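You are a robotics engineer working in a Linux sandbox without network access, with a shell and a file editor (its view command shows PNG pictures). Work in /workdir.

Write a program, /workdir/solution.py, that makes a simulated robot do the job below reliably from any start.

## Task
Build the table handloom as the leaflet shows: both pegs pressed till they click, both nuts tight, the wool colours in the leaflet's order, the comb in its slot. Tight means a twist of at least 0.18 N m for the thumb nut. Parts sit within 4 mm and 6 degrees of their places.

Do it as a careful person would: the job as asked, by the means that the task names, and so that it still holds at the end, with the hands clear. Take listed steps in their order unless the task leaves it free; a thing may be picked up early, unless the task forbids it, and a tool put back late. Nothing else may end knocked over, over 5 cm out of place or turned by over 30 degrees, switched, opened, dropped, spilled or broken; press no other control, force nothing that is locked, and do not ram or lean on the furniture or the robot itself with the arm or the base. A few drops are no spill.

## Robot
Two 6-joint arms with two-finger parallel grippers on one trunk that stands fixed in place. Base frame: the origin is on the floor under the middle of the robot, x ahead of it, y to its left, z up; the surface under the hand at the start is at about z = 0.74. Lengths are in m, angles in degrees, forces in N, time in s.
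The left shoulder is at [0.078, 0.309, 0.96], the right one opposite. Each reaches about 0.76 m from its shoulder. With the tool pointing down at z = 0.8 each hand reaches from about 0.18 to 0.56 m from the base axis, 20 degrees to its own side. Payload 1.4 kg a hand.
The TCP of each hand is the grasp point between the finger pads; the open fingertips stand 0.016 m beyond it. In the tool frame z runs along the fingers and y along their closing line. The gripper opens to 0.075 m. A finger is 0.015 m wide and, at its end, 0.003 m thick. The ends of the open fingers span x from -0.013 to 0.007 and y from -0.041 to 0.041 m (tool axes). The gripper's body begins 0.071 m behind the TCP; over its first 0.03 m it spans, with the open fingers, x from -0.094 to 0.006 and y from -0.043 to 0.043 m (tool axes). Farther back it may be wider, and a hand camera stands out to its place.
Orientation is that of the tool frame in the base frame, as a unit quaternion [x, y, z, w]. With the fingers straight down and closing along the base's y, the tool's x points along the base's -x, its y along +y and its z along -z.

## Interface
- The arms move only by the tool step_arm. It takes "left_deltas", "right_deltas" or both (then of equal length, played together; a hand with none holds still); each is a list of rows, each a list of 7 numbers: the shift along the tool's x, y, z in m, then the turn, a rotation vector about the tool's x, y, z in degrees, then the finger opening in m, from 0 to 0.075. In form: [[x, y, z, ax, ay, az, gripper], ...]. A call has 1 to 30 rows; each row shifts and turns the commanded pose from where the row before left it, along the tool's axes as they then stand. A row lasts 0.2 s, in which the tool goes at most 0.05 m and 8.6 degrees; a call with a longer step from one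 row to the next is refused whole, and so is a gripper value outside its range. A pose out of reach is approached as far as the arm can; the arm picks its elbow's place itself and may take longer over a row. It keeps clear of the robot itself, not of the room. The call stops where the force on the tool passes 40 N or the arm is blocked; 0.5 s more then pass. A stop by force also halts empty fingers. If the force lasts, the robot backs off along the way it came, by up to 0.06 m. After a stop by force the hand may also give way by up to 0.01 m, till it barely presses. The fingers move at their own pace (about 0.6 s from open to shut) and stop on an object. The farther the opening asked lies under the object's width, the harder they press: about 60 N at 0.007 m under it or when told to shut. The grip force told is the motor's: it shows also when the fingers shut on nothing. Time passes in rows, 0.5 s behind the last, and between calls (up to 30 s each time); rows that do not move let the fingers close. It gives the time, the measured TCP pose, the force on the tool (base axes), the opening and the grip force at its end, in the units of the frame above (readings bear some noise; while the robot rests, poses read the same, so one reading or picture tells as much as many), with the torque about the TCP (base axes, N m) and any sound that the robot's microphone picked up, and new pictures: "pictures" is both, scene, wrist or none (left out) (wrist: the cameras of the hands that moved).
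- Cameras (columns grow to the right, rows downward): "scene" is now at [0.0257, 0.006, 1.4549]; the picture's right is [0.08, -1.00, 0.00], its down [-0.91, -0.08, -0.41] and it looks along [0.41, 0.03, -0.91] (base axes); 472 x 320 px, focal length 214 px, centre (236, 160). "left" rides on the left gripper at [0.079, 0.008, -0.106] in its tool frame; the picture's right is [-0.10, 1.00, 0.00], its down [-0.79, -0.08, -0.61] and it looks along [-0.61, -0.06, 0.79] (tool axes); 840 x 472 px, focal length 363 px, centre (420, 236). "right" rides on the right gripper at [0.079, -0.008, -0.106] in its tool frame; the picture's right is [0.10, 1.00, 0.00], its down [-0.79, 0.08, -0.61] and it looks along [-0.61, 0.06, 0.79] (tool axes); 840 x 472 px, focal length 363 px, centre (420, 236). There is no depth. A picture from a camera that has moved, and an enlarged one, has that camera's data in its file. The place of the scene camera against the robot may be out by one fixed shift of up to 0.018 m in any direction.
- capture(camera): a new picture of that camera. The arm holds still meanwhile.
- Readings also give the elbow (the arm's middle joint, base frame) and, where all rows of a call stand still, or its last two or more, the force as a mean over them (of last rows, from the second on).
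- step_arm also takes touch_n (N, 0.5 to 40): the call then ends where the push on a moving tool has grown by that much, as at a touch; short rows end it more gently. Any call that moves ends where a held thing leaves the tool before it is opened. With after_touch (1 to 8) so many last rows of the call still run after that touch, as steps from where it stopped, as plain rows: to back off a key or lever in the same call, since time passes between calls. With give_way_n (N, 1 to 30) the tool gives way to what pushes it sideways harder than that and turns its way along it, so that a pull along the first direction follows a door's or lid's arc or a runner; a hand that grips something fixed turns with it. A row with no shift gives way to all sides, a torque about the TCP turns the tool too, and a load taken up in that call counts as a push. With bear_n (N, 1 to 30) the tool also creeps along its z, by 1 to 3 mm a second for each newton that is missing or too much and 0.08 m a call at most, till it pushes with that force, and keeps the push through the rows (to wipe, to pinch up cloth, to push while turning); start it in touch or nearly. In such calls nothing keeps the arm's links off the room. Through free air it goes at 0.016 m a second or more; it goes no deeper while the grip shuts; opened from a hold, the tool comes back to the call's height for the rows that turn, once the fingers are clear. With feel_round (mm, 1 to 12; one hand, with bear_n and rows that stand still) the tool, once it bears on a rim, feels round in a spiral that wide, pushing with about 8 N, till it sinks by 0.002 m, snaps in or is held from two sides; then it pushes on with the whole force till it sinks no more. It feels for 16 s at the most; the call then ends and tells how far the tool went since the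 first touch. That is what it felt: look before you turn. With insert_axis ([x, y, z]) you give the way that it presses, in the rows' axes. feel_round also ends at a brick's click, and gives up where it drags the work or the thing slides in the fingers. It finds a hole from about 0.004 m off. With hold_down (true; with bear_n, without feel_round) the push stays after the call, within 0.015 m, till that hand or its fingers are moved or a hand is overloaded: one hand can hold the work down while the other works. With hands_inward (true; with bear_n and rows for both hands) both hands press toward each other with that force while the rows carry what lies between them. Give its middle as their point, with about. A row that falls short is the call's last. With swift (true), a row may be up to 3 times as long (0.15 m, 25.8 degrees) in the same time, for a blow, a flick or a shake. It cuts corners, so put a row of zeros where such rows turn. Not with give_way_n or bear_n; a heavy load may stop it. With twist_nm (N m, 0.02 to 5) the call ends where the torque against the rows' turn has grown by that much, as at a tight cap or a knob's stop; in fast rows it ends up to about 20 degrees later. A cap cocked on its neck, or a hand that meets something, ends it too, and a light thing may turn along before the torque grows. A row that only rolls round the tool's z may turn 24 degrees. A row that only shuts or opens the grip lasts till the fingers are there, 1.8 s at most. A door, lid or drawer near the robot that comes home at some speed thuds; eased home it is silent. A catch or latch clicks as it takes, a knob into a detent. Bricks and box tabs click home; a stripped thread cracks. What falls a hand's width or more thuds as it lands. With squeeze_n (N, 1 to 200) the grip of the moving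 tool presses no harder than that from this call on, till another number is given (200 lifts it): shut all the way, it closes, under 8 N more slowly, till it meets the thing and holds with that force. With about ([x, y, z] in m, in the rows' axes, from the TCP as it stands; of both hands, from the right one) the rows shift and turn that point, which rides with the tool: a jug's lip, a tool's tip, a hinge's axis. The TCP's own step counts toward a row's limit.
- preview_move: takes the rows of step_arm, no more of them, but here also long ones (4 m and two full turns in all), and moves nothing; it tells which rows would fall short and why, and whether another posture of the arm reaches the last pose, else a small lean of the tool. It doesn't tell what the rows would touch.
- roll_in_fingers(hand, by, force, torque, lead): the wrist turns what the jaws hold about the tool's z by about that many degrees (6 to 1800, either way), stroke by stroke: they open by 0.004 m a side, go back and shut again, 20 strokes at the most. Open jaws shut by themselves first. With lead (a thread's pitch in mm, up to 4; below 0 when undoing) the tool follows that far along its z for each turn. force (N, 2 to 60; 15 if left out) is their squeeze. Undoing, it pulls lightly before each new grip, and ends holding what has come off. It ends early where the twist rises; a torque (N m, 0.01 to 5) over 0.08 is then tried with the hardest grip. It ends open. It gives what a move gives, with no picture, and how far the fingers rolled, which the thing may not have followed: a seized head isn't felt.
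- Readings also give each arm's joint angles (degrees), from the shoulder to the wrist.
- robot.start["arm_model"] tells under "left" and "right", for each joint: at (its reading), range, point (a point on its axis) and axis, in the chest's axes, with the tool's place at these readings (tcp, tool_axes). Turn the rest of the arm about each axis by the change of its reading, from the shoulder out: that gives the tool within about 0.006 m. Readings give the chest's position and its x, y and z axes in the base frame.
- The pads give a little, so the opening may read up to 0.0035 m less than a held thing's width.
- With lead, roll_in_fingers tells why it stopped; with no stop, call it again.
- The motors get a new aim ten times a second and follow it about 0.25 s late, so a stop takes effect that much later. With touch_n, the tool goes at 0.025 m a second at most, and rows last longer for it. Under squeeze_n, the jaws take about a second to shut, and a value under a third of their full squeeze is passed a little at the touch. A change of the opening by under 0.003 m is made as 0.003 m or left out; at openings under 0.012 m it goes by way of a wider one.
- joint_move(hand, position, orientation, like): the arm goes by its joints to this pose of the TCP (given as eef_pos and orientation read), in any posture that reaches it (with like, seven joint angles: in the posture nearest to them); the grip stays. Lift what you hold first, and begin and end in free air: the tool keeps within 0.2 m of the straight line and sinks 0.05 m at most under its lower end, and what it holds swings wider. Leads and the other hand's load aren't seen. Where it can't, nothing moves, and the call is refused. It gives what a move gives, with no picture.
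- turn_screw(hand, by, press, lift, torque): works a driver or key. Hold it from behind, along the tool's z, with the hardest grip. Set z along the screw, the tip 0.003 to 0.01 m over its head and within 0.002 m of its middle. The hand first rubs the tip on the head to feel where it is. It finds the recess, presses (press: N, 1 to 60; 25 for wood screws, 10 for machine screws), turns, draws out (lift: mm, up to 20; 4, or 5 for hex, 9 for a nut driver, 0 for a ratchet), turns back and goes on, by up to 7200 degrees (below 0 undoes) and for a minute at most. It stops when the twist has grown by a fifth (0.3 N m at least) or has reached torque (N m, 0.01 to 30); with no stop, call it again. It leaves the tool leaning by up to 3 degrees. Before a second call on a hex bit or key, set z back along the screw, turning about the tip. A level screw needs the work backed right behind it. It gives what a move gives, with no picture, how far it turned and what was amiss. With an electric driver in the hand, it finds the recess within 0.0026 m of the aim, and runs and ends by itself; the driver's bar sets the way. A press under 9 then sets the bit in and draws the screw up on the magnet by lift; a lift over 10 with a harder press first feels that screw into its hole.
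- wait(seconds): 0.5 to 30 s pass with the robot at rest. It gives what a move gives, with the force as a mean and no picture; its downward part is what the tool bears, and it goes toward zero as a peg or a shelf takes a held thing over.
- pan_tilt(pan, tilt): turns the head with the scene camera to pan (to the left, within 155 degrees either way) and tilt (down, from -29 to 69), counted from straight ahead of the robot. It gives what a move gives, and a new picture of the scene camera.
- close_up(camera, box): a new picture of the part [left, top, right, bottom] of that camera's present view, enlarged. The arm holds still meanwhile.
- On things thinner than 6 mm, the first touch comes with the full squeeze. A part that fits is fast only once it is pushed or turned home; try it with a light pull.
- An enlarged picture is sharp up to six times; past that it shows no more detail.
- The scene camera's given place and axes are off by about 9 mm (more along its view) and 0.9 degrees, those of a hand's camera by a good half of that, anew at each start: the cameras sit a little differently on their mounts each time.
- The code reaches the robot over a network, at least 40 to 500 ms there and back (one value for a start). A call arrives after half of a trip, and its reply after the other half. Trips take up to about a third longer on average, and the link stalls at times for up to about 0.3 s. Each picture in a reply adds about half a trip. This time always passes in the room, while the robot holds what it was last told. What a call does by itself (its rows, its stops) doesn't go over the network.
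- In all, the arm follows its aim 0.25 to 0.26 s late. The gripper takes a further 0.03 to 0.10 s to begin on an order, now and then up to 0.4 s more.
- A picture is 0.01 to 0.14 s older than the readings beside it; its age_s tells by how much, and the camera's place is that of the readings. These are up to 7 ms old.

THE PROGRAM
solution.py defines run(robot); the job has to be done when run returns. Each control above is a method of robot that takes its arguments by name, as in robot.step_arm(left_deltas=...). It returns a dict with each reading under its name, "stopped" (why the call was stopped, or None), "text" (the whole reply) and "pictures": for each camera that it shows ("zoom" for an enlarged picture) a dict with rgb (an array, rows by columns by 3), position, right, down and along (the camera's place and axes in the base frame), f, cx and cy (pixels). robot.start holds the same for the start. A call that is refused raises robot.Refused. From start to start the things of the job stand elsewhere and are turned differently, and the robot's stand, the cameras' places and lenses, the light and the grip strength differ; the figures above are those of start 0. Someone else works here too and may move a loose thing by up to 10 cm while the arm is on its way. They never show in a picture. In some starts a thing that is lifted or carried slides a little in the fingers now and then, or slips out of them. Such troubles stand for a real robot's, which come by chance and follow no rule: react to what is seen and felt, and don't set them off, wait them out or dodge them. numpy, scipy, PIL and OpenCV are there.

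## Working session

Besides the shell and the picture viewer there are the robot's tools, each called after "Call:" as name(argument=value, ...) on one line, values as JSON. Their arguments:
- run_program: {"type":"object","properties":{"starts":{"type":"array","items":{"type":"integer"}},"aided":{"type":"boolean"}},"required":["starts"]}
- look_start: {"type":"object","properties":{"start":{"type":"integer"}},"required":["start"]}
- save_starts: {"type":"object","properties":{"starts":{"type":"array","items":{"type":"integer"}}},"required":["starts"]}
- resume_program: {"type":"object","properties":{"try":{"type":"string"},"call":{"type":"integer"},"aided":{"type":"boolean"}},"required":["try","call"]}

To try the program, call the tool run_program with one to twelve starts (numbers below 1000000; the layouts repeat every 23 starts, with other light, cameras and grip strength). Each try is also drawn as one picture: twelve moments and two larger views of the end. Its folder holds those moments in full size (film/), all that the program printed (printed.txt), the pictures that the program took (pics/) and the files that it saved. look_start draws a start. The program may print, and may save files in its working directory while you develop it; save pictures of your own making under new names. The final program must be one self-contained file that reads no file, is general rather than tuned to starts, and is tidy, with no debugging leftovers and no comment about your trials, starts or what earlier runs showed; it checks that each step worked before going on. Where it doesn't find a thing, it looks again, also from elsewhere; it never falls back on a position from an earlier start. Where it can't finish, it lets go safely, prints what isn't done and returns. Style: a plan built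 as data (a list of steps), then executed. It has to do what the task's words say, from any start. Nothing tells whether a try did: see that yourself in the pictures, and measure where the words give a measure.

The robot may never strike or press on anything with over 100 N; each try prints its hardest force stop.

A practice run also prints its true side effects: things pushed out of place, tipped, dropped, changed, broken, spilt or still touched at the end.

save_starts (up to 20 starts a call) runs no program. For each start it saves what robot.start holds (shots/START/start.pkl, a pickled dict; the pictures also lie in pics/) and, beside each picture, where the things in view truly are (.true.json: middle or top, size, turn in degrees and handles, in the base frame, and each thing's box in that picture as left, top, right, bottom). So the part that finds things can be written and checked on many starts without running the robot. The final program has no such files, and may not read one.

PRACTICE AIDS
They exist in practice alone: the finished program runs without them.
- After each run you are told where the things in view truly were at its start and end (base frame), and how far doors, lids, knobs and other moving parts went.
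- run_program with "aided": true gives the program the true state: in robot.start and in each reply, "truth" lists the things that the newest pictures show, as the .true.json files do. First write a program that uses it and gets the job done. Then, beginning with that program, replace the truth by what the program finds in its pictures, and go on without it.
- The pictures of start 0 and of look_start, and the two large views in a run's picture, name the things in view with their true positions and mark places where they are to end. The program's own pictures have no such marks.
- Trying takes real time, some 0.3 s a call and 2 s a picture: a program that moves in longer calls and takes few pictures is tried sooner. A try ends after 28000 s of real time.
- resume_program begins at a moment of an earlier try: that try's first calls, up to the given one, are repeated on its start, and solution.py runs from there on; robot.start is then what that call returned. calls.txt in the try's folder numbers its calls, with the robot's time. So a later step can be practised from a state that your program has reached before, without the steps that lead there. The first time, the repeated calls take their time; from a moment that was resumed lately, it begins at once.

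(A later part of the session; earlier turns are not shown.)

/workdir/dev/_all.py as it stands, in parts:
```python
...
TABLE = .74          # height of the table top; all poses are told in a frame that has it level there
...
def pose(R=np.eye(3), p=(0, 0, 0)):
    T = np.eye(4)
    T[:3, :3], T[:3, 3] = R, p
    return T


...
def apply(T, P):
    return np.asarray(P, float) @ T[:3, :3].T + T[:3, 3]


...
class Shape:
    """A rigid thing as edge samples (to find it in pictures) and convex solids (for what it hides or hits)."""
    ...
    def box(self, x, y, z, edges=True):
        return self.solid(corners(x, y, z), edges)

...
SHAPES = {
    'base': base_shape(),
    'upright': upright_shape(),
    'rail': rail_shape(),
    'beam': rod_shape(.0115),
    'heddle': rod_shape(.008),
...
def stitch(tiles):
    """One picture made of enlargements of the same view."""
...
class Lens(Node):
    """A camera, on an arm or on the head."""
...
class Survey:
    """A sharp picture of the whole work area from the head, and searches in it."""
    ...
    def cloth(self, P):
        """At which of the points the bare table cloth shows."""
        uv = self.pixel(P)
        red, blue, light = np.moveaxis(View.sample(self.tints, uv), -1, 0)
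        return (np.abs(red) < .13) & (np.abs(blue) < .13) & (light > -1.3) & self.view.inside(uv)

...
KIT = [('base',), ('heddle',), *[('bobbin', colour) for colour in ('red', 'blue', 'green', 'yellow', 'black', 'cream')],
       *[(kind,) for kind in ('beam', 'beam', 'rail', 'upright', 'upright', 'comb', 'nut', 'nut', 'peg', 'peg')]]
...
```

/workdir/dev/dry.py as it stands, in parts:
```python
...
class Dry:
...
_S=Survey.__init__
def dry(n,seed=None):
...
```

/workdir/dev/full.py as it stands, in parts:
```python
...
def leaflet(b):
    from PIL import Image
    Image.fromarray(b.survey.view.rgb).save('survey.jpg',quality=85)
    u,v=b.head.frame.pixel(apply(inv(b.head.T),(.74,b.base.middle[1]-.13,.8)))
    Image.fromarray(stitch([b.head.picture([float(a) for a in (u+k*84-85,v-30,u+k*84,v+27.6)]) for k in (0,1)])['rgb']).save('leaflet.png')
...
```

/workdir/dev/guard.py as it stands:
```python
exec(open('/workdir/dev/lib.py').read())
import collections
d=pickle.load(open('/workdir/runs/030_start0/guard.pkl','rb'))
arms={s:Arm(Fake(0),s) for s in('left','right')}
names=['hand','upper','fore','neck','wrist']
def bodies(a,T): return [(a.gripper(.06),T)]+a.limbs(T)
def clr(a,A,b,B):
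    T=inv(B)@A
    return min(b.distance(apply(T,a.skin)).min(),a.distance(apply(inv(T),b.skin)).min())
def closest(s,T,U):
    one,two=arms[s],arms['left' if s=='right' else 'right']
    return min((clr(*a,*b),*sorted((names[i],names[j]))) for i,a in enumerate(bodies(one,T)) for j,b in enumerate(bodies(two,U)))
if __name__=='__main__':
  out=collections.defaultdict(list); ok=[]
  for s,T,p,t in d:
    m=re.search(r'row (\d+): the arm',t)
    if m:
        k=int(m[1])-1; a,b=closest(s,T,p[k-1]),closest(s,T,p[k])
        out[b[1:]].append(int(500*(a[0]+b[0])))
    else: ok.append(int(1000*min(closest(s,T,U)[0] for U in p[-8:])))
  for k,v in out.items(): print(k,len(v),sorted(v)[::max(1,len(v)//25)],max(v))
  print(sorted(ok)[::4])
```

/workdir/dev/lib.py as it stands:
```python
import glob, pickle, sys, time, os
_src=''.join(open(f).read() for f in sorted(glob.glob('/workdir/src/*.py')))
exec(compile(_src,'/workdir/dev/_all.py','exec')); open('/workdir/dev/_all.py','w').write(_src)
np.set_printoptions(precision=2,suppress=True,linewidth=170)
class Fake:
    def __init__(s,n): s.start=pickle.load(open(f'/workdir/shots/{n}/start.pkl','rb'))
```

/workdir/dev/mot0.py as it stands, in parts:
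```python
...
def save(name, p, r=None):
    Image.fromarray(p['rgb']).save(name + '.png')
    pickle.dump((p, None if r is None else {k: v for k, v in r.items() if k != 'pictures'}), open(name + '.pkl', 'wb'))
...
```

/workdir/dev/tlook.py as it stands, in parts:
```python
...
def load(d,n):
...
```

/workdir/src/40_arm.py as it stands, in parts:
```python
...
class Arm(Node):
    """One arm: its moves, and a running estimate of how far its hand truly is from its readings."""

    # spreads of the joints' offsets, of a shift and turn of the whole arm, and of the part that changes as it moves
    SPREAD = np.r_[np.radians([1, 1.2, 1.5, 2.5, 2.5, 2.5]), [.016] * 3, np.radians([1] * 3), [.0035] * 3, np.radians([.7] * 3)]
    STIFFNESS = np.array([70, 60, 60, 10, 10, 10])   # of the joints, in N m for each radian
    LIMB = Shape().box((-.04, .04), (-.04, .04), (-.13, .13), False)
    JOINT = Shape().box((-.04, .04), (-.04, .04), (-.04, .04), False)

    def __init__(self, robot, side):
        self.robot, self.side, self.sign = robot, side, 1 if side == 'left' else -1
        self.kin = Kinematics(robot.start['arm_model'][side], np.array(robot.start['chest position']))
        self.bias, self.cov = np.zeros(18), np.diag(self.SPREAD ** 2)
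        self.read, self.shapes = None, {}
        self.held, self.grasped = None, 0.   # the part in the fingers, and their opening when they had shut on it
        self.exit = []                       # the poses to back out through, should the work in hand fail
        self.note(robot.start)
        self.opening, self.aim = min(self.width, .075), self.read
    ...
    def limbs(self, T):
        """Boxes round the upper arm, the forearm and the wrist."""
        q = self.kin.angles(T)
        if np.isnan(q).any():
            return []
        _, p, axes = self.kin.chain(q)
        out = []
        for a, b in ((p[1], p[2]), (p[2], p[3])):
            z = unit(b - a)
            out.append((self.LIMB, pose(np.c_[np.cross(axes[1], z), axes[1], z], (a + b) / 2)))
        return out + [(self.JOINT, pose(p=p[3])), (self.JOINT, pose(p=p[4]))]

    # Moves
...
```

View /workdir/v/a.png

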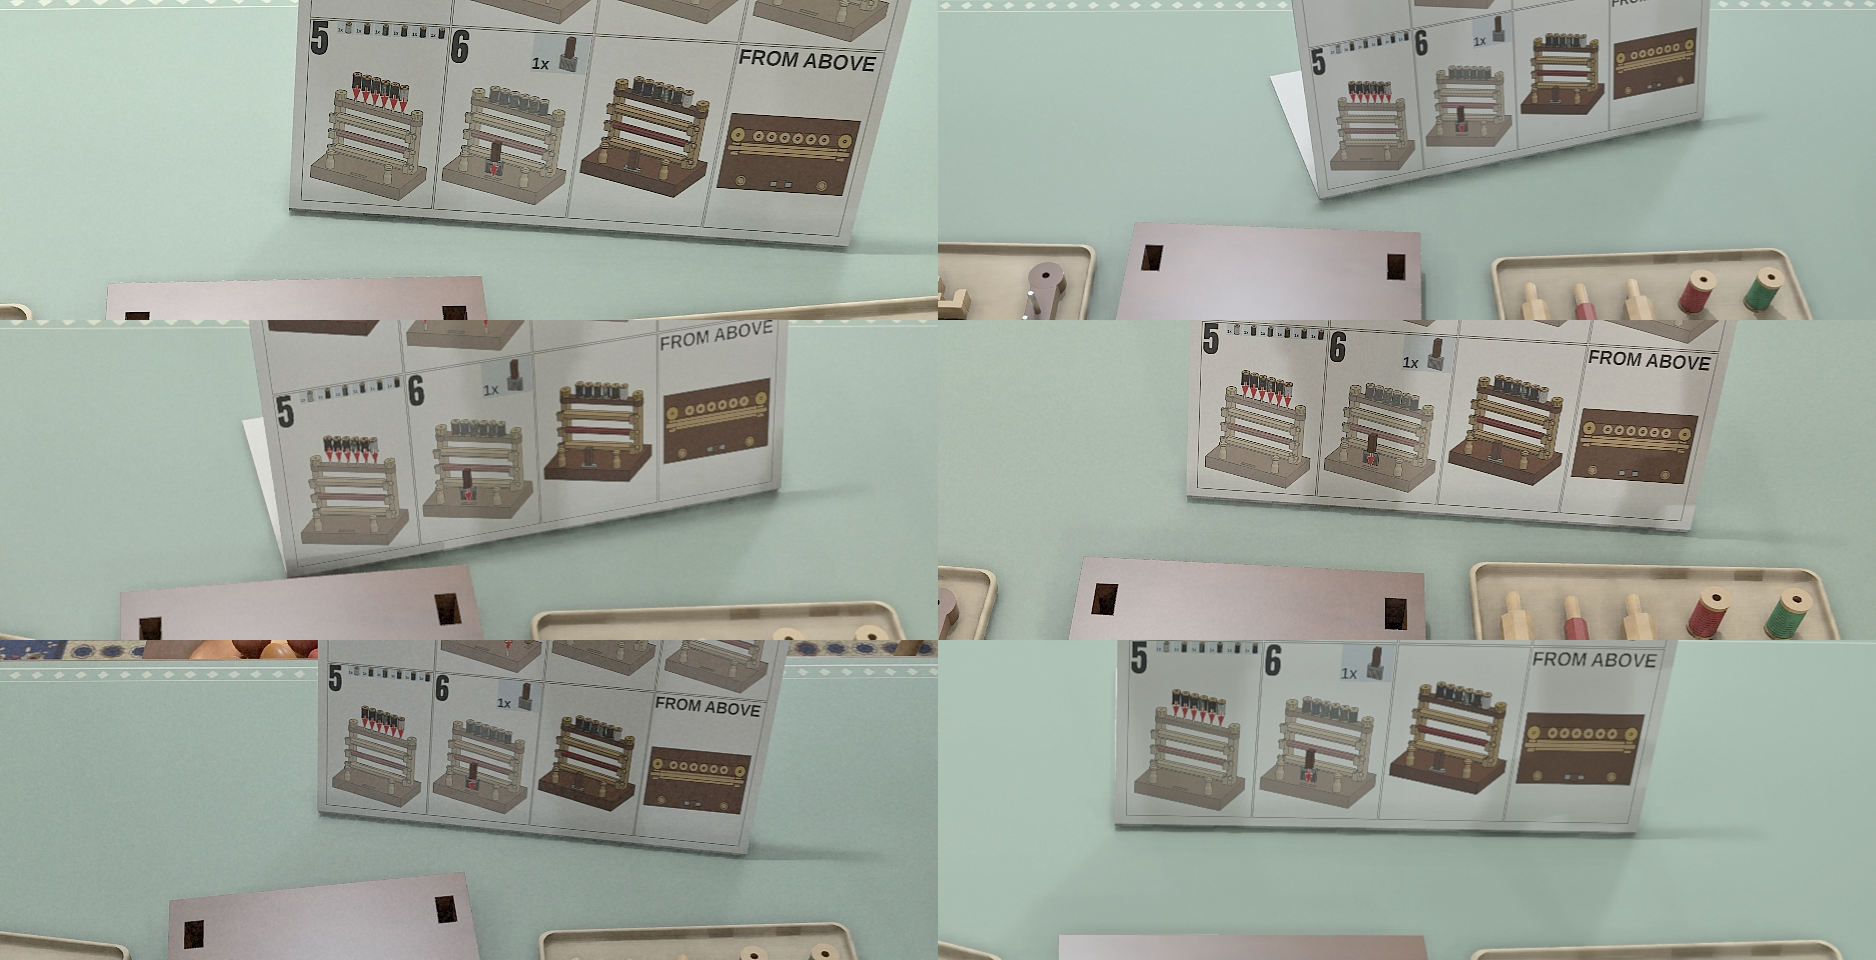

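```bash
cd /workdir && python - <<'E'
from PIL import Image
import glob,numpy as np
boxes={2:[(345,62,420,112),(625,65,705,115)],5:[(295,40,370,90),(548,45,628,95)],4:[(315,105,390,155),(565,50,645,100)],7:[(225,38,300,88),(490,32,570,82)]}
out=Image.new('RGB',(4*480,2*300))
for k,(s,bs) in enumerate(boxes.items()):
    i=Image.open(f'runs/028_start{s}/leaflet.png')
    for j,b in enumerate(bs):
        a=np.array(i.crop(b).resize((480,300),Image.LANCZOS))/255.
        g=a.mean(2,keepdims=True); a=np.clip(g+(a-g)*3,0,1)**.6
        out.paste(Image.fromarray((a*255).astype('uint8')),(k*480,j*300))
out.save('v/a.png')
E
ls shots/0 shots/0/pics; python - <<'E'
import json,glob
for s in (0,3,7):
    f=glob.glob(f'/workdir/shots/{s}/pics/*scene*.true.json')[0]
    d=json.load(open(f))
    L=d if isinstance(d,list) else d.get('things',d)
    for t in L:
        if 'bobbin' in json.dumps(t) or 'wool' in json.dumps(t): print(s,json.dumps(t)[:260])
E
```

```text
shots/0:
pics
start.pkl

shots/0/pics:
000_left.json
000_left.png
000_left.true.json
000_right.json
000_right.png
000_right.true.json
000_scene.json
000_scene.png
000_scene.true.json
0 {"name": "bobbin rail", "centre": [0.489, 0.286, 0.766], "size": [0.252, 0.03, 0.04], "yaw": -7.0, "tilt": 0, "foot_top_z": [0.746, 0.786], "box": [162, 92, 188, 147]}
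0 {"name": "red wool bobbin", "centre": [0.604, -0.314, 0.764], "size": [0.023, 0.023, 0.036], "yaw": -91.0, "tilt": 0, "foot_top_z": [0.746, 0.782], "box": [325, 95, 334, 106]}
0 {"name": "blue wool bobbin", "centre": [0.444, -0.311, 0.764], "size": [0.023, 0.023, 0.036], "yaw": -91.0, "tilt": 0, "foot_top_z": [0.746, 0.782], "box": [328, 130, 338, 141]}
0 {"name": "cream wool bobbin", "centre": [0.523, -0.373, 0.764], "size": [0.023, 0.023, 0.036], "yaw": -91.0, "tilt": 0, "foot_top_z": [0.746, 0.782], "box": [342, 113, 352, 124]}
0 {"name": "green wool bobbin", "centre": [0.603, -0.374, 0.764], "size": [0.023, 0.023, 0.036], "yaw": -91.0, "tilt": 0, "foot_top_z": [0.746, 0.782], "box": [340, 96, 350, 107]}
0 {"name": "yellow wool bobbin", "centre": [0.443, -0.372, 0.764], "size": [0.023, 0.023, 0.036], "yaw": -91.0, "tilt": 0, "foot_top_z": [0.746, 0.782], "box": [344, 132, 355, 142]}
0 {"name": "black wool bobbin", "centre": [0.524, -0.312, 0.764], "size": [0.023, 0.023, 0.036], "yaw": -91.0, "tilt": 0, "foot_top_z": [0.746, 0.782], "box": [326, 112, 336, 123]}
3 {"name": "bobbin rail", "centre": [0.535, 0.243, 0.766], "size": [0.252, 0.03, 0.04], "yaw": -2.0, "tilt": 0, "foot_top_z": [0.746, 0.786], "box": [165, 151, 173, 164]}
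3 {"name": "red wool bobbin", "centre": [0.618, -0.348, 0.764], "size": [0.023, 0.023, 0.036], "yaw": -88.0, "tilt": 0, "foot_top_z": [0.746, 0.782], "box": [289, 110, 296, 119]}
3 {"name": "blue wool bobbin", "centre": [0.458, -0.355, 0.764], "size": [0.023, 0.023, 0.036], "yaw": -88.0, "tilt": 0, "foot_top_z": [0.746, 0.782], "box": [299, 137, 306, 146]}
3 {"name": "cream wool bobbin", "centre": [0.54, -0.412, 0.764], "size": [0.023, 0.023, 0.036], "yaw": -88.0, "tilt": 0, "foot_top_z": [0.746, 0.782], "box": [306, 122, 313, 130]}
3 {"name": "green wool bobbin", "centre": [0.62, -0.408, 0.764], "size": [0.023, 0.023, 0.036], "yaw": -88.0, "tilt": 0, "foot_top_z": [0.746, 0.782], "box": [301, 109, 308, 118]}
3 {"name": "yellow wool bobbin", "centre": [0.46, -0.415, 0.764], "size": [0.023, 0.023, 0.036], "yaw": -88.0, "tilt": 0, "foot_top_z": [0.746, 0.782], "box": [311, 136, 319, 144]}
3 {"name": "black wool bobbin", "centre": [0.538, -0.351, 0.764], "size": [0.023, 0.023, 0.036], "yaw": -88.0, "tilt": 0, "foot_top_z": [0.746, 0.782], "box": [294, 123, 301, 132]}
7 {"name": "bobbin rail", "centre": [0.482, 0.142, 0.766], "size": [0.252, 0.03, 0.04], "yaw": -17.0, "tilt": 0, "foot_top_z": [0.746, 0.786], "box": [165, 154, 196, 213]}
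7 {"name": "red wool bobbin", "centre": [0.579, -0.459, 0.764], "size": [0.023, 0.023, 0.036], "yaw": -87.0, "tilt": 0, "foot_top_z": [0.746, 0.782], "box": [328, 146, 337, 156]}
7 {"name": "blue wool bobbin", "centre": [0.419, -0.466, 0.764], "size": [0.023, 0.023, 0.036], "yaw": -87.0, "tilt": 0, "foot_top_z": [0.746, 0.782], "box": [343, 180, 354, 190]}
7 {"name": "cream wool bobbin", "centre": [0.502, -0.523, 0.764], "size": [0.023, 0.023, 0.036], "yaw": -87.0, "tilt": 0, "foot_top_z": [0.746, 0.782], "box": [350, 161, 360, 171]}
7 {"name": "green wool bobbin", "centre": [0.582, -0.519, 0.764], "size": [0.023, 0.023, 0.036], "yaw": -87.0, "tilt": 0, "foot_top_z": [0.746, 0.782], "box": [342, 145, 351, 155]}
7 {"name": "yellow wool bobbin", "centre": [0.422, -0.527, 0.764], "size": [0.023, 0.023, 0.036], "yaw": -87.0, "tilt": 0, "foot_top_z": [0.746, 0.782], "box": [359, 178, 370, 189]}
7 {"name": "black wool bobbin", "centre": [0.499, -0.462, 0.764], "size": [0.023, 0.023, 0.036], "yaw": -87.0, "tilt": 0, "foot_top_z": [0.746, 0.782], "box": [335, 162, 345, 172]}
```

View /workdir/v/a.png

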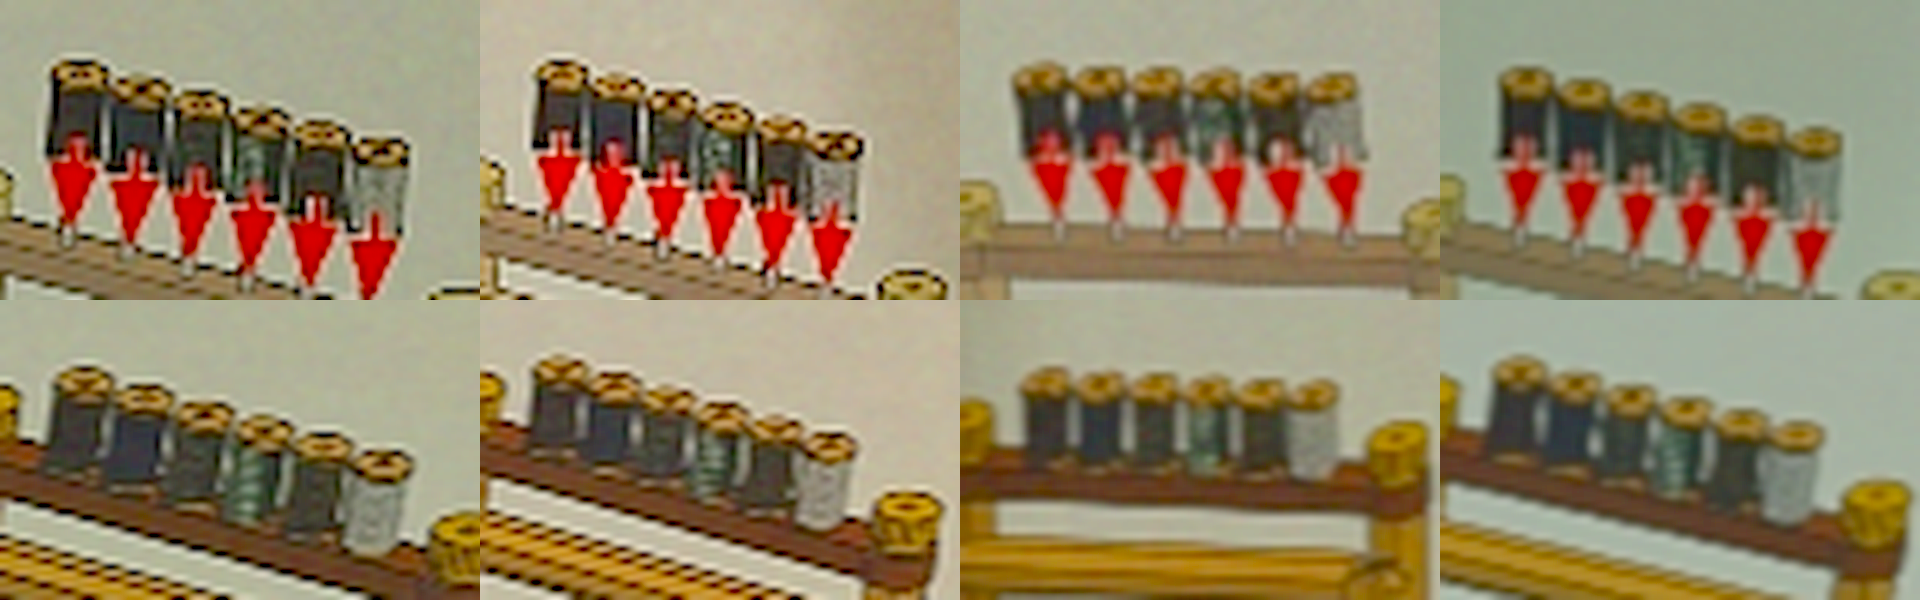

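```bash
cd /workdir && python - <<'E'
import re
s=open('src/40_arm.py').read()
s=s.replace("""    JOINT = Shape().box((-.04, .04), (-.04, .04), (-.04, .04), False)
""","""    JOINT = Shape().box((-.04, .04), (-.04, .04), (-.04, .04), False)
    WRIST = Shape().box((-.04, .04), (-.04, .04), (-.04, .04), False).box((-.055, .02), (-.035, .035), (.04, .115), False)
""")
s=s.replace("""        return out + [(self.JOINT, pose(p=p[3])), (self.JOINT, pose(p=p[4]))]
""","""        R = np.c_[np.cross(axes[3], axes[4]), axes[3], axes[4]]
        return out + [(self.JOINT, pose(R, p[3])), (self.WRIST, pose(R, p[4]))]
""")
open('src/40_arm.py','w').write(s)
E
python dev/guard.py
```

```text
('hand', 'wrist') 74 [-32, -31, -27, -26, -24, -23, -23, -22, -19, -16, -15, -15, -14, -13, -11, -11, -10, -10, -10, -9, -9, -8, -7, -7, -6, -6, -6, -6, -5, -5, -4, -3, -3, -2, -1, 0, 0] 4
('hand', 'hand') 77 [-27, -23, -23, -22, -21, -20, -19, -19, -19, -19, -18, -18, -18, -18, -17, -17, -16, -15, -14, -12, -11, -10, -8, -7, -6, -2] -2
('wrist', 'wrist') 86 [-33, -30, -29, -29, -28, -28, -27, -26, -26, -26, -25, -25, -24, -23, -22, -22, -21, -20, -20, -19, -19, -19, -18, -17, -14, -12, -11, -10, -3] -2
('neck', 'wrist') 25 [-22, -21, -20, -20, -19, -19, -19, -17, -17, -17, -17, -17, -17, -17, -16, -16, -15, -14, -13, -12, -10, -9, -8, -6, -2] -2
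('fore', 'wrist') 14 [-30, -29, -28, -25, -24, -22, -21, -20, -19, -15, -15, -14, -8, -6] -6
('fore', 'hand') 2 [-18, 7] 7
('hand', 'neck') 3 [-5, 1, 5] 5
[-20, -19, -19, -19, -19, -19, -18, -16, -15, -14, -12, -10, -8, -7, -6, -4, -1, 0, 1, 4]
```

```bash
cd /workdir && grep -E 'STEP|TROUBLE|recover|pinch|left the tool|heard|GAVE|Error' runs/028_start6/log.txt | cut -c1-260; cat runs/028_start6/printed.txt | tail -5
```

```text
[0] ##### STEP 0 ('take_stock',)
[11] ##### STEP 1 ('know_hands',)
[21] ##### STEP 2 ('draw_base',)
[34]    pinch left base tilt 9 width 7.6 of 7.8
[45]    pinch right base tilt 39 width 7.4 of 7.8
[54] ##### STEP 3 ('stand_upright', 1)
[65]    pinch left upright tilt 0 width 56.2 of 57.0
[85]    pinch right upright tilt 65 width 56.4 of 57.0
[159] ##### STEP 4 ('stand_upright', -1)
[172]    pinch left upright tilt 29 width 56.4 of 57.0
[191]    pinch right upright tilt 53 width 15.2 of 16.0
[249] ##### STEP 5 ('press_peg', 1)
[260]    pinch right peg tilt 20 width 20.8 of 22.0
[305]   call 305 step_arm {} | heard: snap
[311] ##### STEP 6 ('press_peg', -1)
[322]    pinch right peg tilt 0 width 20.4 of 22.0
[355]   call 355 step_arm {} | heard: snap
[361] ##### STEP 7 ('hang_rod', 'beam', 0)
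[373]    pinch right beam tilt 9 width 22.2 of 23.0
[378]   call 378 step_arm {} | stopped in row 5 (right hand): the held thing left the tool; the commanded pose is now the measured one
[378] !!! TROUBLE Missing('the beam is not where it was') check:1359 <- travel:1353 <- placing:1823 <- __enter__:141 <- hang_rod:1965
[390] recovered; unknown: []
[395] !!! TROUBLE Missing('the heddle is not where it was') reach:1517 <- take:1537 <- pick:1548 <- fetch:1683 <- placing:1820
[405] recovered; unknown: []
[416]    pinch right beam tilt 9 width 22.2 of 23.0
[452] ##### STEP 8 ('hang_rod', 'heddle', 1)
[463]    pinch right heddle tilt 9 width 15.0 of 16.0
[508] ##### STEP 9 ('hang_rod', 'beam', 2)
[520]    pinch right beam tilt 9 width 22.2 of 23.0
[565] ##### STEP 10 ('lay_rail',)
[576]    pinch left rail tilt 19 width 23.2 of 23.4
[613] ##### STEP 11 ('set_nut', -1)
[626]    pinch left nut tilt 29 width 27.6 of 29.2
[631]   call 631 step_arm {} | stopped in row 14 (left hand): the held thing left the tool; the commanded pose is now the measured one
[631] !!! TROUBLE Missing('the nut is not where it was') check:1359 <- travel:1353 <- placing:1823 <- __enter__:141 <- set_nut:1983
[641] recovered; unknown: []
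[653]    pinch left nut tilt 29 width 28.8 of 29.2
[674] !!! TROUBLE Missing('the nut is not where it was') offset:1749 <- offset:2283 <- align:1758 <- insert:1784 <- set_nut:1984
[679] recovered; unknown: []
[700] !!! TROUBLE Missing('the nut is not where it was') offset:1749 <- offset:2283 <- align:1758 <- insert:1784 <- set_nut:1984
[705] recovered; unknown: []
[779] !!! TROUBLE Trouble('the nut cannot be brought over its place') align:1763 <- insert:1784 <- set_nut:1984 <- carry_out:2143
[784] recovered; unknown: []
[787]   call 787 step_arm {} | stopped in row 6 (left hand): the held thing left the tool; the commanded pose is now the measured one
[787] GAVE UP Traceback (most recent call last):
<run_path>.Trouble: the left arm was stopped: stopped in row 6 (left hand): the held thing left the tool; the commanded pose is now the measured one
Stopped at 11 ('set_nut', -1) the left arm was stopped: stopped in row 6 (left hand): the held thing left the tool; the commanded pose is now the measured one
calls 799 real 882 troubles ['378 the beam is not where it was', '395 the heddle is not where it was', '631 the nut is not where it was', '674 the nut is not where it was', '700 the nut is not where it was', '779 the nut cannot be brought over its place']
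```

```bash
cd /workdir && ls runs/028_start6 | grep -E '^o6[2-7]' | tr '\n' ' '; W=200 ./lg 028_start6 626 660 | head -30; cat > dev/t.py <<'E'
exec(open('/workdir/dev/dry.py').read().split("if __name__")[0])
for n in range(12):
    r=Dry(n); Survey.__init__=lambda s,lens,picture=None:_S(s,lens,stitch(r.d['tiles']))
    head=Lens(r,'scene',r.d['full']); sv=Survey(head)
    x,y=np.arange(.1,.9,.005),np.arange(-.7,.71,.1)
    G=np.stack(np.broadcast_arrays(x[:,None],y[None],TABLE),-1)
    full=Survey.__new__(Survey); _S(full,head,r.d['full']); c=full.cloth(G)
    P=pickle.load(open(f'/workdir/dev/dry{n}.pkl','rb'))
    print(n,[int(x[np.argmax(np.convolve(c[:,j],np.ones(3),'same')>2.5)]*1000) for j in range(len(y))],'nearest part',int(1000*min(apply(T,SHAPES[k[0]].middle)[0] for T,k in zip(P,KIT))),'base',(P[0][:2,3]*1000).astype(int))
E
python dev/t.py; cat dev/draw.py | head -40
```

```text
o621.jpg o628.jpg o645.jpg o648.jpg o655.jpg o662.jpg o666.jpg o669.jpg o674.jpg o679.jpg [626]    pinch left nut tilt 29 width 27.6 of 29.2
[628] look 628 ['left'] OK | l:nut=76/0.82
[631]   call 631 step_arm {} | stopped in row 14 (left hand): the held thing left the tool; the commanded pose is now the measured one
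[631] !!! TROUBLE Missing('the nut is not where it was') check:1359 <- travel:1353 <- placing:1823 <- __enter__:141 <- set_nut:1983
[641] recovered; unknown: []
[645] look 645 ['left', 'scene'] OK | l:nut=97/0.55 s:nut=38/0.79
[648] look 648 ['left'] OK | l:nut=99/0.57
[653]    pinch left nut tilt 29 width 28.8 of 29.2
[655] look 655 ['left'] OK | l:nut=79/0.56
0 [105, 130, 105, 130, 280, 280, 275, 275, 275, 275, 275, 105, 105, 105, 125] nearest part 375 base [559  54]
1 [260, 260, 260, 260, 260, 260, 260, 260, 260, 260, 260, 120, 105, 120, 180] nearest part 320 base [525  89]
2 [265, 105, 105, 115, 260, 260, 260, 260, 255, 255, 255, 115, 105, 105, 435] nearest part 345 base [578 -10]
3 [320, 320, 320, 105, 320, 705, 315, 315, 315, 315, 315, 315, 105, 105, 110] nearest part 381 base [612  38]
4 [170, 140, 110, 115, 270, 270, 270, 270, 270, 270, 270, 105, 105, 105, 155] nearest part 364 base [594  33]
5 [185, 310, 310, 130, 315, 315, 315, 315, 315, 315, 320, 320, 320, 120, 125] nearest part 401 base [603  -1]
6 [265, 260, 260, 110, 260, 260, 260, 255, 255, 255, 255, 110, 105, 115, 145] nearest part 341 base [589 120]
7 [215, 160, 130, 105, 280, 280, 280, 280, 280, 280, 280, 105, 105, 115, 170] nearest part 354 base [559 -93]
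8 [280, 280, 280, 140, 280, 280, 280, 280, 280, 280, 275, 110, 275, 140, 215] nearest part 364 base [578 114]
9 [120, 105, 105, 105, 265, 265, 265, 260, 265, 260, 260, 105, 105, 105, 105] nearest part 339 base [547  84]
10 [265, 270, 270, 270, 270, 270, 275, 275, 275, 275, 275, 275, 280, 280, 155] nearest part 351 base [567  52]
11 [315, 315, 315, 315, 315, 315, 280, 315, 315, 315, 315, 320, 135, 165, 500] nearest part 374 base [639  69]
def overlay(m, path=None, scale=1., x=None):
    """draws a Match (before or after accept) on its views"""
    from PIL import Image
    views=list(dict.fromkeys(v for v,_ in m.pairs)); ims={}
    if not views: return
    for v in views:
        ims[v]=cv2.resize(v.rgb,None,fx=scale,fy=scale,interpolation=cv2.INTER_CUBIC).copy()
    x=m.x if x is None else x
    edges=m.fit.edges(x)
    for (v,p),(uv,normal,_) in zip(m.pairs,m.fit.project(x,edges)):
        if len(uv)<3: continue
        d,s=v.find_edges(uv,normal,2)
        for q,ok in zip(uv,(np.abs(d)<1.2)&(s>.015)):
            c=tuple(int(round(((a+.5)*scale-.5)*8)) for a in q)
            cv2.circle(ims[v],c,7,(0,255,0) if ok else (255,0,255),-1,cv2.LINE_AA,3)
    ims=list(ims.values())
    out=np.zeros((max(i.shape[0] for i in ims),sum(i.shape[1] for i in ims),3),np.uint8); k=0
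    for i in ims: out[:i.shape[0],k:k+i.shape[1]]=i; k+=i.shape[1]
    if path: Image.fromarray(out).save(path,quality=88)
    return out
```

View /workdir/runs/028_start6/survey.jpg

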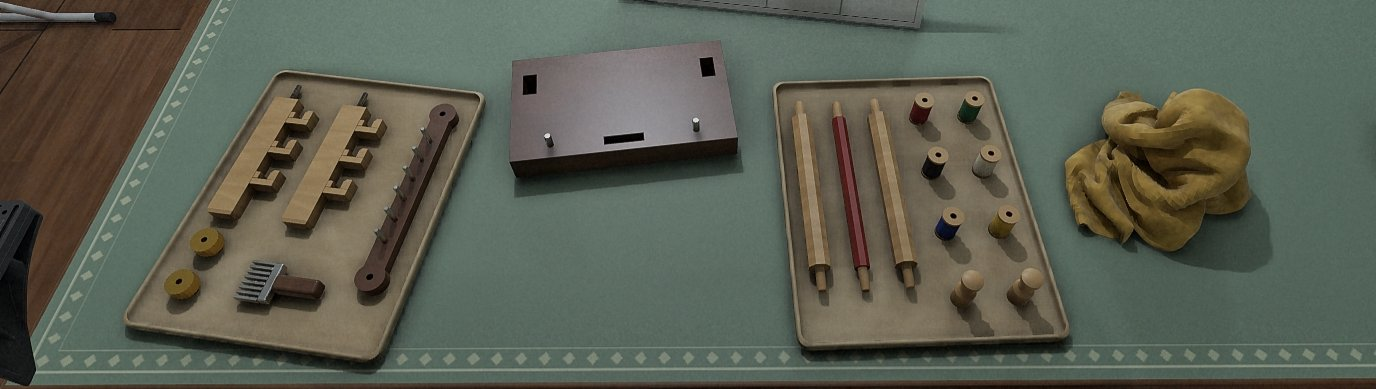

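```bash
cd /workdir && python - <<'E'
from PIL import Image
a=Image.open('runs/028_start6/o648.jpg'); b=Image.open('runs/028_start6/o645.jpg'); c=Image.open('runs/028_start6/o669.jpg')
print(a.size,b.size,c.size)
out=Image.new('RGB',(1700,472)); out.paste(a,(0,0)); out.paste(b.crop((840,0,1700,472)),(840,0)); out.save('v/a.jpg')
E
cat dev/tlook.py
```

```text
(840, 472) (1312, 472) (2152, 472)
"""replays saved looks: tlook.py run_dir [numbers]"""
exec(open('/workdir/dev/lib.py').read()); CHECKPOINT=''
exec(open('/workdir/dev/draw.py').read()); exec(open('/workdir/dev/hooks.py').read())
def load(d,n):
    n,b=Unpk(open(glob.glob(f'{d}/ck_{n:03d}_look.pkl')[0],'rb')).load()
    lenses={l.name:l for l in [a.lens for a in b.arms]+[b.head]}
    views=[]
    for e in pickle.load(open(f'{d}/v{n:03d}.pkl','rb')):
        v=View.__new__(View); v.rgb=e['rgb'] if 'rgb' in e else cv2.imdecode(e['png'],1); v.f,v.c,v.lens=e['f'],e['c'],lenses[e['lens']]; v.size=np.array(v.rgb.shape[1::-1]); v.cache={}; views.append(v)
    for p in b.known:
        if not hasattr(p,'leeway'): p.lay(p.T)
    return b,views
if __name__=='__main__':
  d=sys.argv[1]
  for n in list(map(int,sys.argv[2:])) or sorted(int(f[-7:-4]) for f in glob.glob(d+'/v???.pkl')):
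    b,views=load(d,n); t=time.time(); before={p:p.rel for p in b.known}
    m=b.match(views); overlay(m,f'v/o{n:03d}.jpg')
    print(n,'%.1fs'%(time.time()-t),' '.join('%s:%s=%d/%.2f'%(v.lens.name[0],p.name.split()[0],*q) for (v,p),q in zip(m.pairs,m.quality) if q[0]>=15),'|',[(p.name,gap(T,p.rel)*MM) for p,T in before.items() if T is not p.rel])
def ck(f):
    n,b=Unpk(open(glob.glob(f)[0],'rb')).load(); b.grips={kind: Grips.at(p) for kind,p in PINCHES.items()}; return b
def why(b,arm,T,lim=.025):
    ob=b.obstacles(arm); names=[p.name for p in b.known if not p.carrier]+['trunk','leaflet']+['other%d'%i for i in range(9)]
    for j,(shape,U) in enumerate(b.bodies(arm,T)):
        print('   body',j,'height %.3f'%(apply(U,shape.skin)[:,2].min()-TABLE),[(names[i],float(round(clearance(shape,U,*e),3))) for i,e in enumerate(ob.entries) if clearance(shape,U,*e)<lim])
```

View /workdir/v/a.jpg

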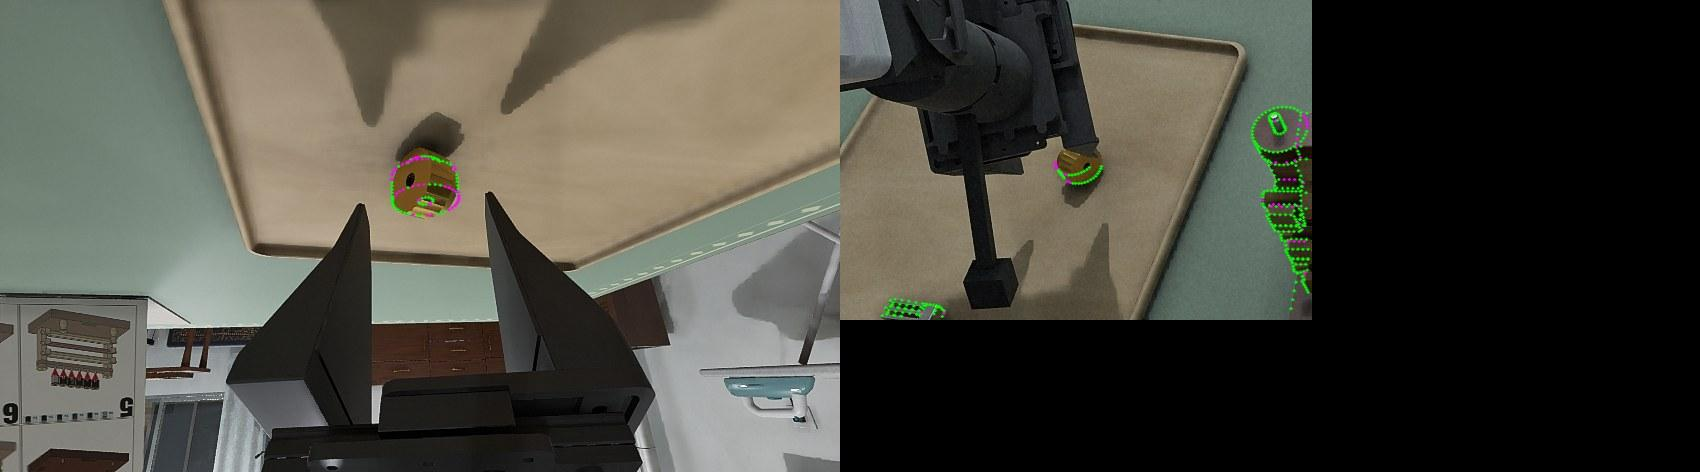

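```bash
cd /workdir && grep -H wring runs/02[78]_start*/log.txt | cut -c6-200; grep -hE 'twist_nm.*stopped' runs/02[78]_start*/log.txt | cut -c1-220 | head -4; grep -HE 'TROUBLE' runs/02[78]_start[0-57]/log.txt | cut -c6-150; python - <<'E'
import json,glob
d=json.load(open(glob.glob('/workdir/shots/0/pics/*scene*.true.json')[0]))
for t in (d if isinstance(d,list) else d['things']):
    if 'tray' in t['name']: print(t)
E
```

```text
027_start0/log.txt:[769]    wring True -0.02 0.12 0.12 0.19 0.22 0.27 0.26 0.33 0.38 0.47 0.04
027_start0/log.txt:[935]    wring True -0.01 0.15 0.19 0.20 0.28 0.40 0.38 0.09
027_start1/log.txt:[777]    wring True -0.03 0.15 0.15 0.23 0.30 0.34 0.39 0.07
027_start1/log.txt:[949]    wring True 0.05 0.14 0.16 0.20 0.24 0.30 0.37 0.43 0.50 0.07
028_start2/log.txt:[751]    wring True -0.03 0.11 0.12 0.15 0.23 0.25 0.32 0.36 0.45 0.50 0.10
028_start2/log.txt:[932]    wring True 0.06 0.06 0.08 0.10 0.16 0.14 0.17 0.19 0.20 0.21 0.26 0.28 0.35 0.33 0.36 0.38 0.28 0.20 0.06
028_start5/log.txt:[715]    wring True 0.01 0.11 0.17 0.17 0.19 0.30 0.30 0.20 0.14 0.12 0.21 0.29 0.40 0.44 0.49 0.10
028_start5/log.txt:[890]    wring True -0.01 0.11 0.12 0.21 0.21 0.28 0.30 0.42 0.45 0.09
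028_start7/log.txt:[824]    wring True 0.00 0.08 0.14 0.19 0.26 0.20 0.16 0.24 0.28 0.33 0.37 0.47 0.50 0.12
028_start7/log.txt:[1008]    wring True 0.03 0.12 0.17 0.20 0.18 0.24 0.29 0.32 0.35 0.35 0.45 0.40 0.60 0.58 0.06
[751]   call 751 step_arm {'squeeze_n': 20, 'twist_nm': 0.15} | stopped in row 15 (right hand): the torque grew by the amount asked; the commanded pose is now the measured one
[921]   call 921 step_arm {'squeeze_n': 20, 'twist_nm': 0.15} | stopped in row 13 (left hand): the torque grew by the amount asked; the commanded pose is now the measured one
[763]   call 763 step_arm {'squeeze_n': 20, 'twist_nm': 0.15} | stopped in row 15 (right hand): the torque grew by the amount asked; the commanded pose is now the measured one
[933]   call 933 step_arm {'squeeze_n': 20, 'twist_nm': 0.15} | stopped in row 14 (left hand): the torque grew by the amount asked; the commanded pose is now the measured one
027_start0/log.txt:[942] !!! TROUBLE Missing('the red bobbin is not where it was') reach:1510 <- take:1537 <- pick:1548 <- fetch:1678 <- placing:
027_start1/log.txt:[136] !!! TROUBLE Missing('the upright is not where it was') reach:1510 <- take:1537 <- pick:1548 <- fetch:1678 <- placing:181
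027_start1/log.txt:[1377] !!! TROUBLE Trouble('no hand can bring the comb to its place') fetch:1687 <- placing:1813 <- __enter__:141 <- slot_comb
028_start3/log.txt:[463] !!! TROUBLE Missing('the base is not where it was') offset:1752 <- offset:2283 <- align:1758 <- hang_rod:1966 <- carry_o
028_start4/log.txt:[296] !!! TROUBLE Missing('the green bobbin is not where it was') reach:1517 <- take:1537 <- pick:1548 <- fetch:1683 <- placin
028_start4/log.txt:[318] !!! TROUBLE Trouble('the fingers do not go round the peg') reach:1523 <- take:1537 <- pick:1548 <- fetch:1683 <- placing
028_start4/log.txt:[340] !!! TROUBLE Trouble('the fingers do not go round the peg') reach:1523 <- take:1537 <- pick:1548 <- fetch:1683 <- placing
028_start4/log.txt:[355] !!! TROUBLE Missing('the base is not where it was') reach:1517 <- take:1537 <- pick:1548 <- fetch:1683 <- placing:1820
028_start5/log.txt:[1320] !!! TROUBLE Trouble('the comb does not go home') lower:1802 <- slot_comb:1998 <- carry_out:2143
028_start5/log.txt:[1361] !!! TROUBLE Trouble('the comb does not go home') lower:1802 <- slot_comb:1998 <- carry_out:2143
028_start7/log.txt:[28] !!! TROUBLE Missing('the rail is not where it was') reach:1517 <- draw_base:1931 <- carry_out:2143
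028_start7/log.txt:[271] !!! TROUBLE Trouble('the peg cannot be brought over its place') align:1763 <- insert:1782 <- press_peg:1959 <- carry_out
028_start7/log.txt:[1413] !!! TROUBLE Trouble('the comb does not go home') lower:1802 <- slot_comb:1998 <- carry_out:2143
```

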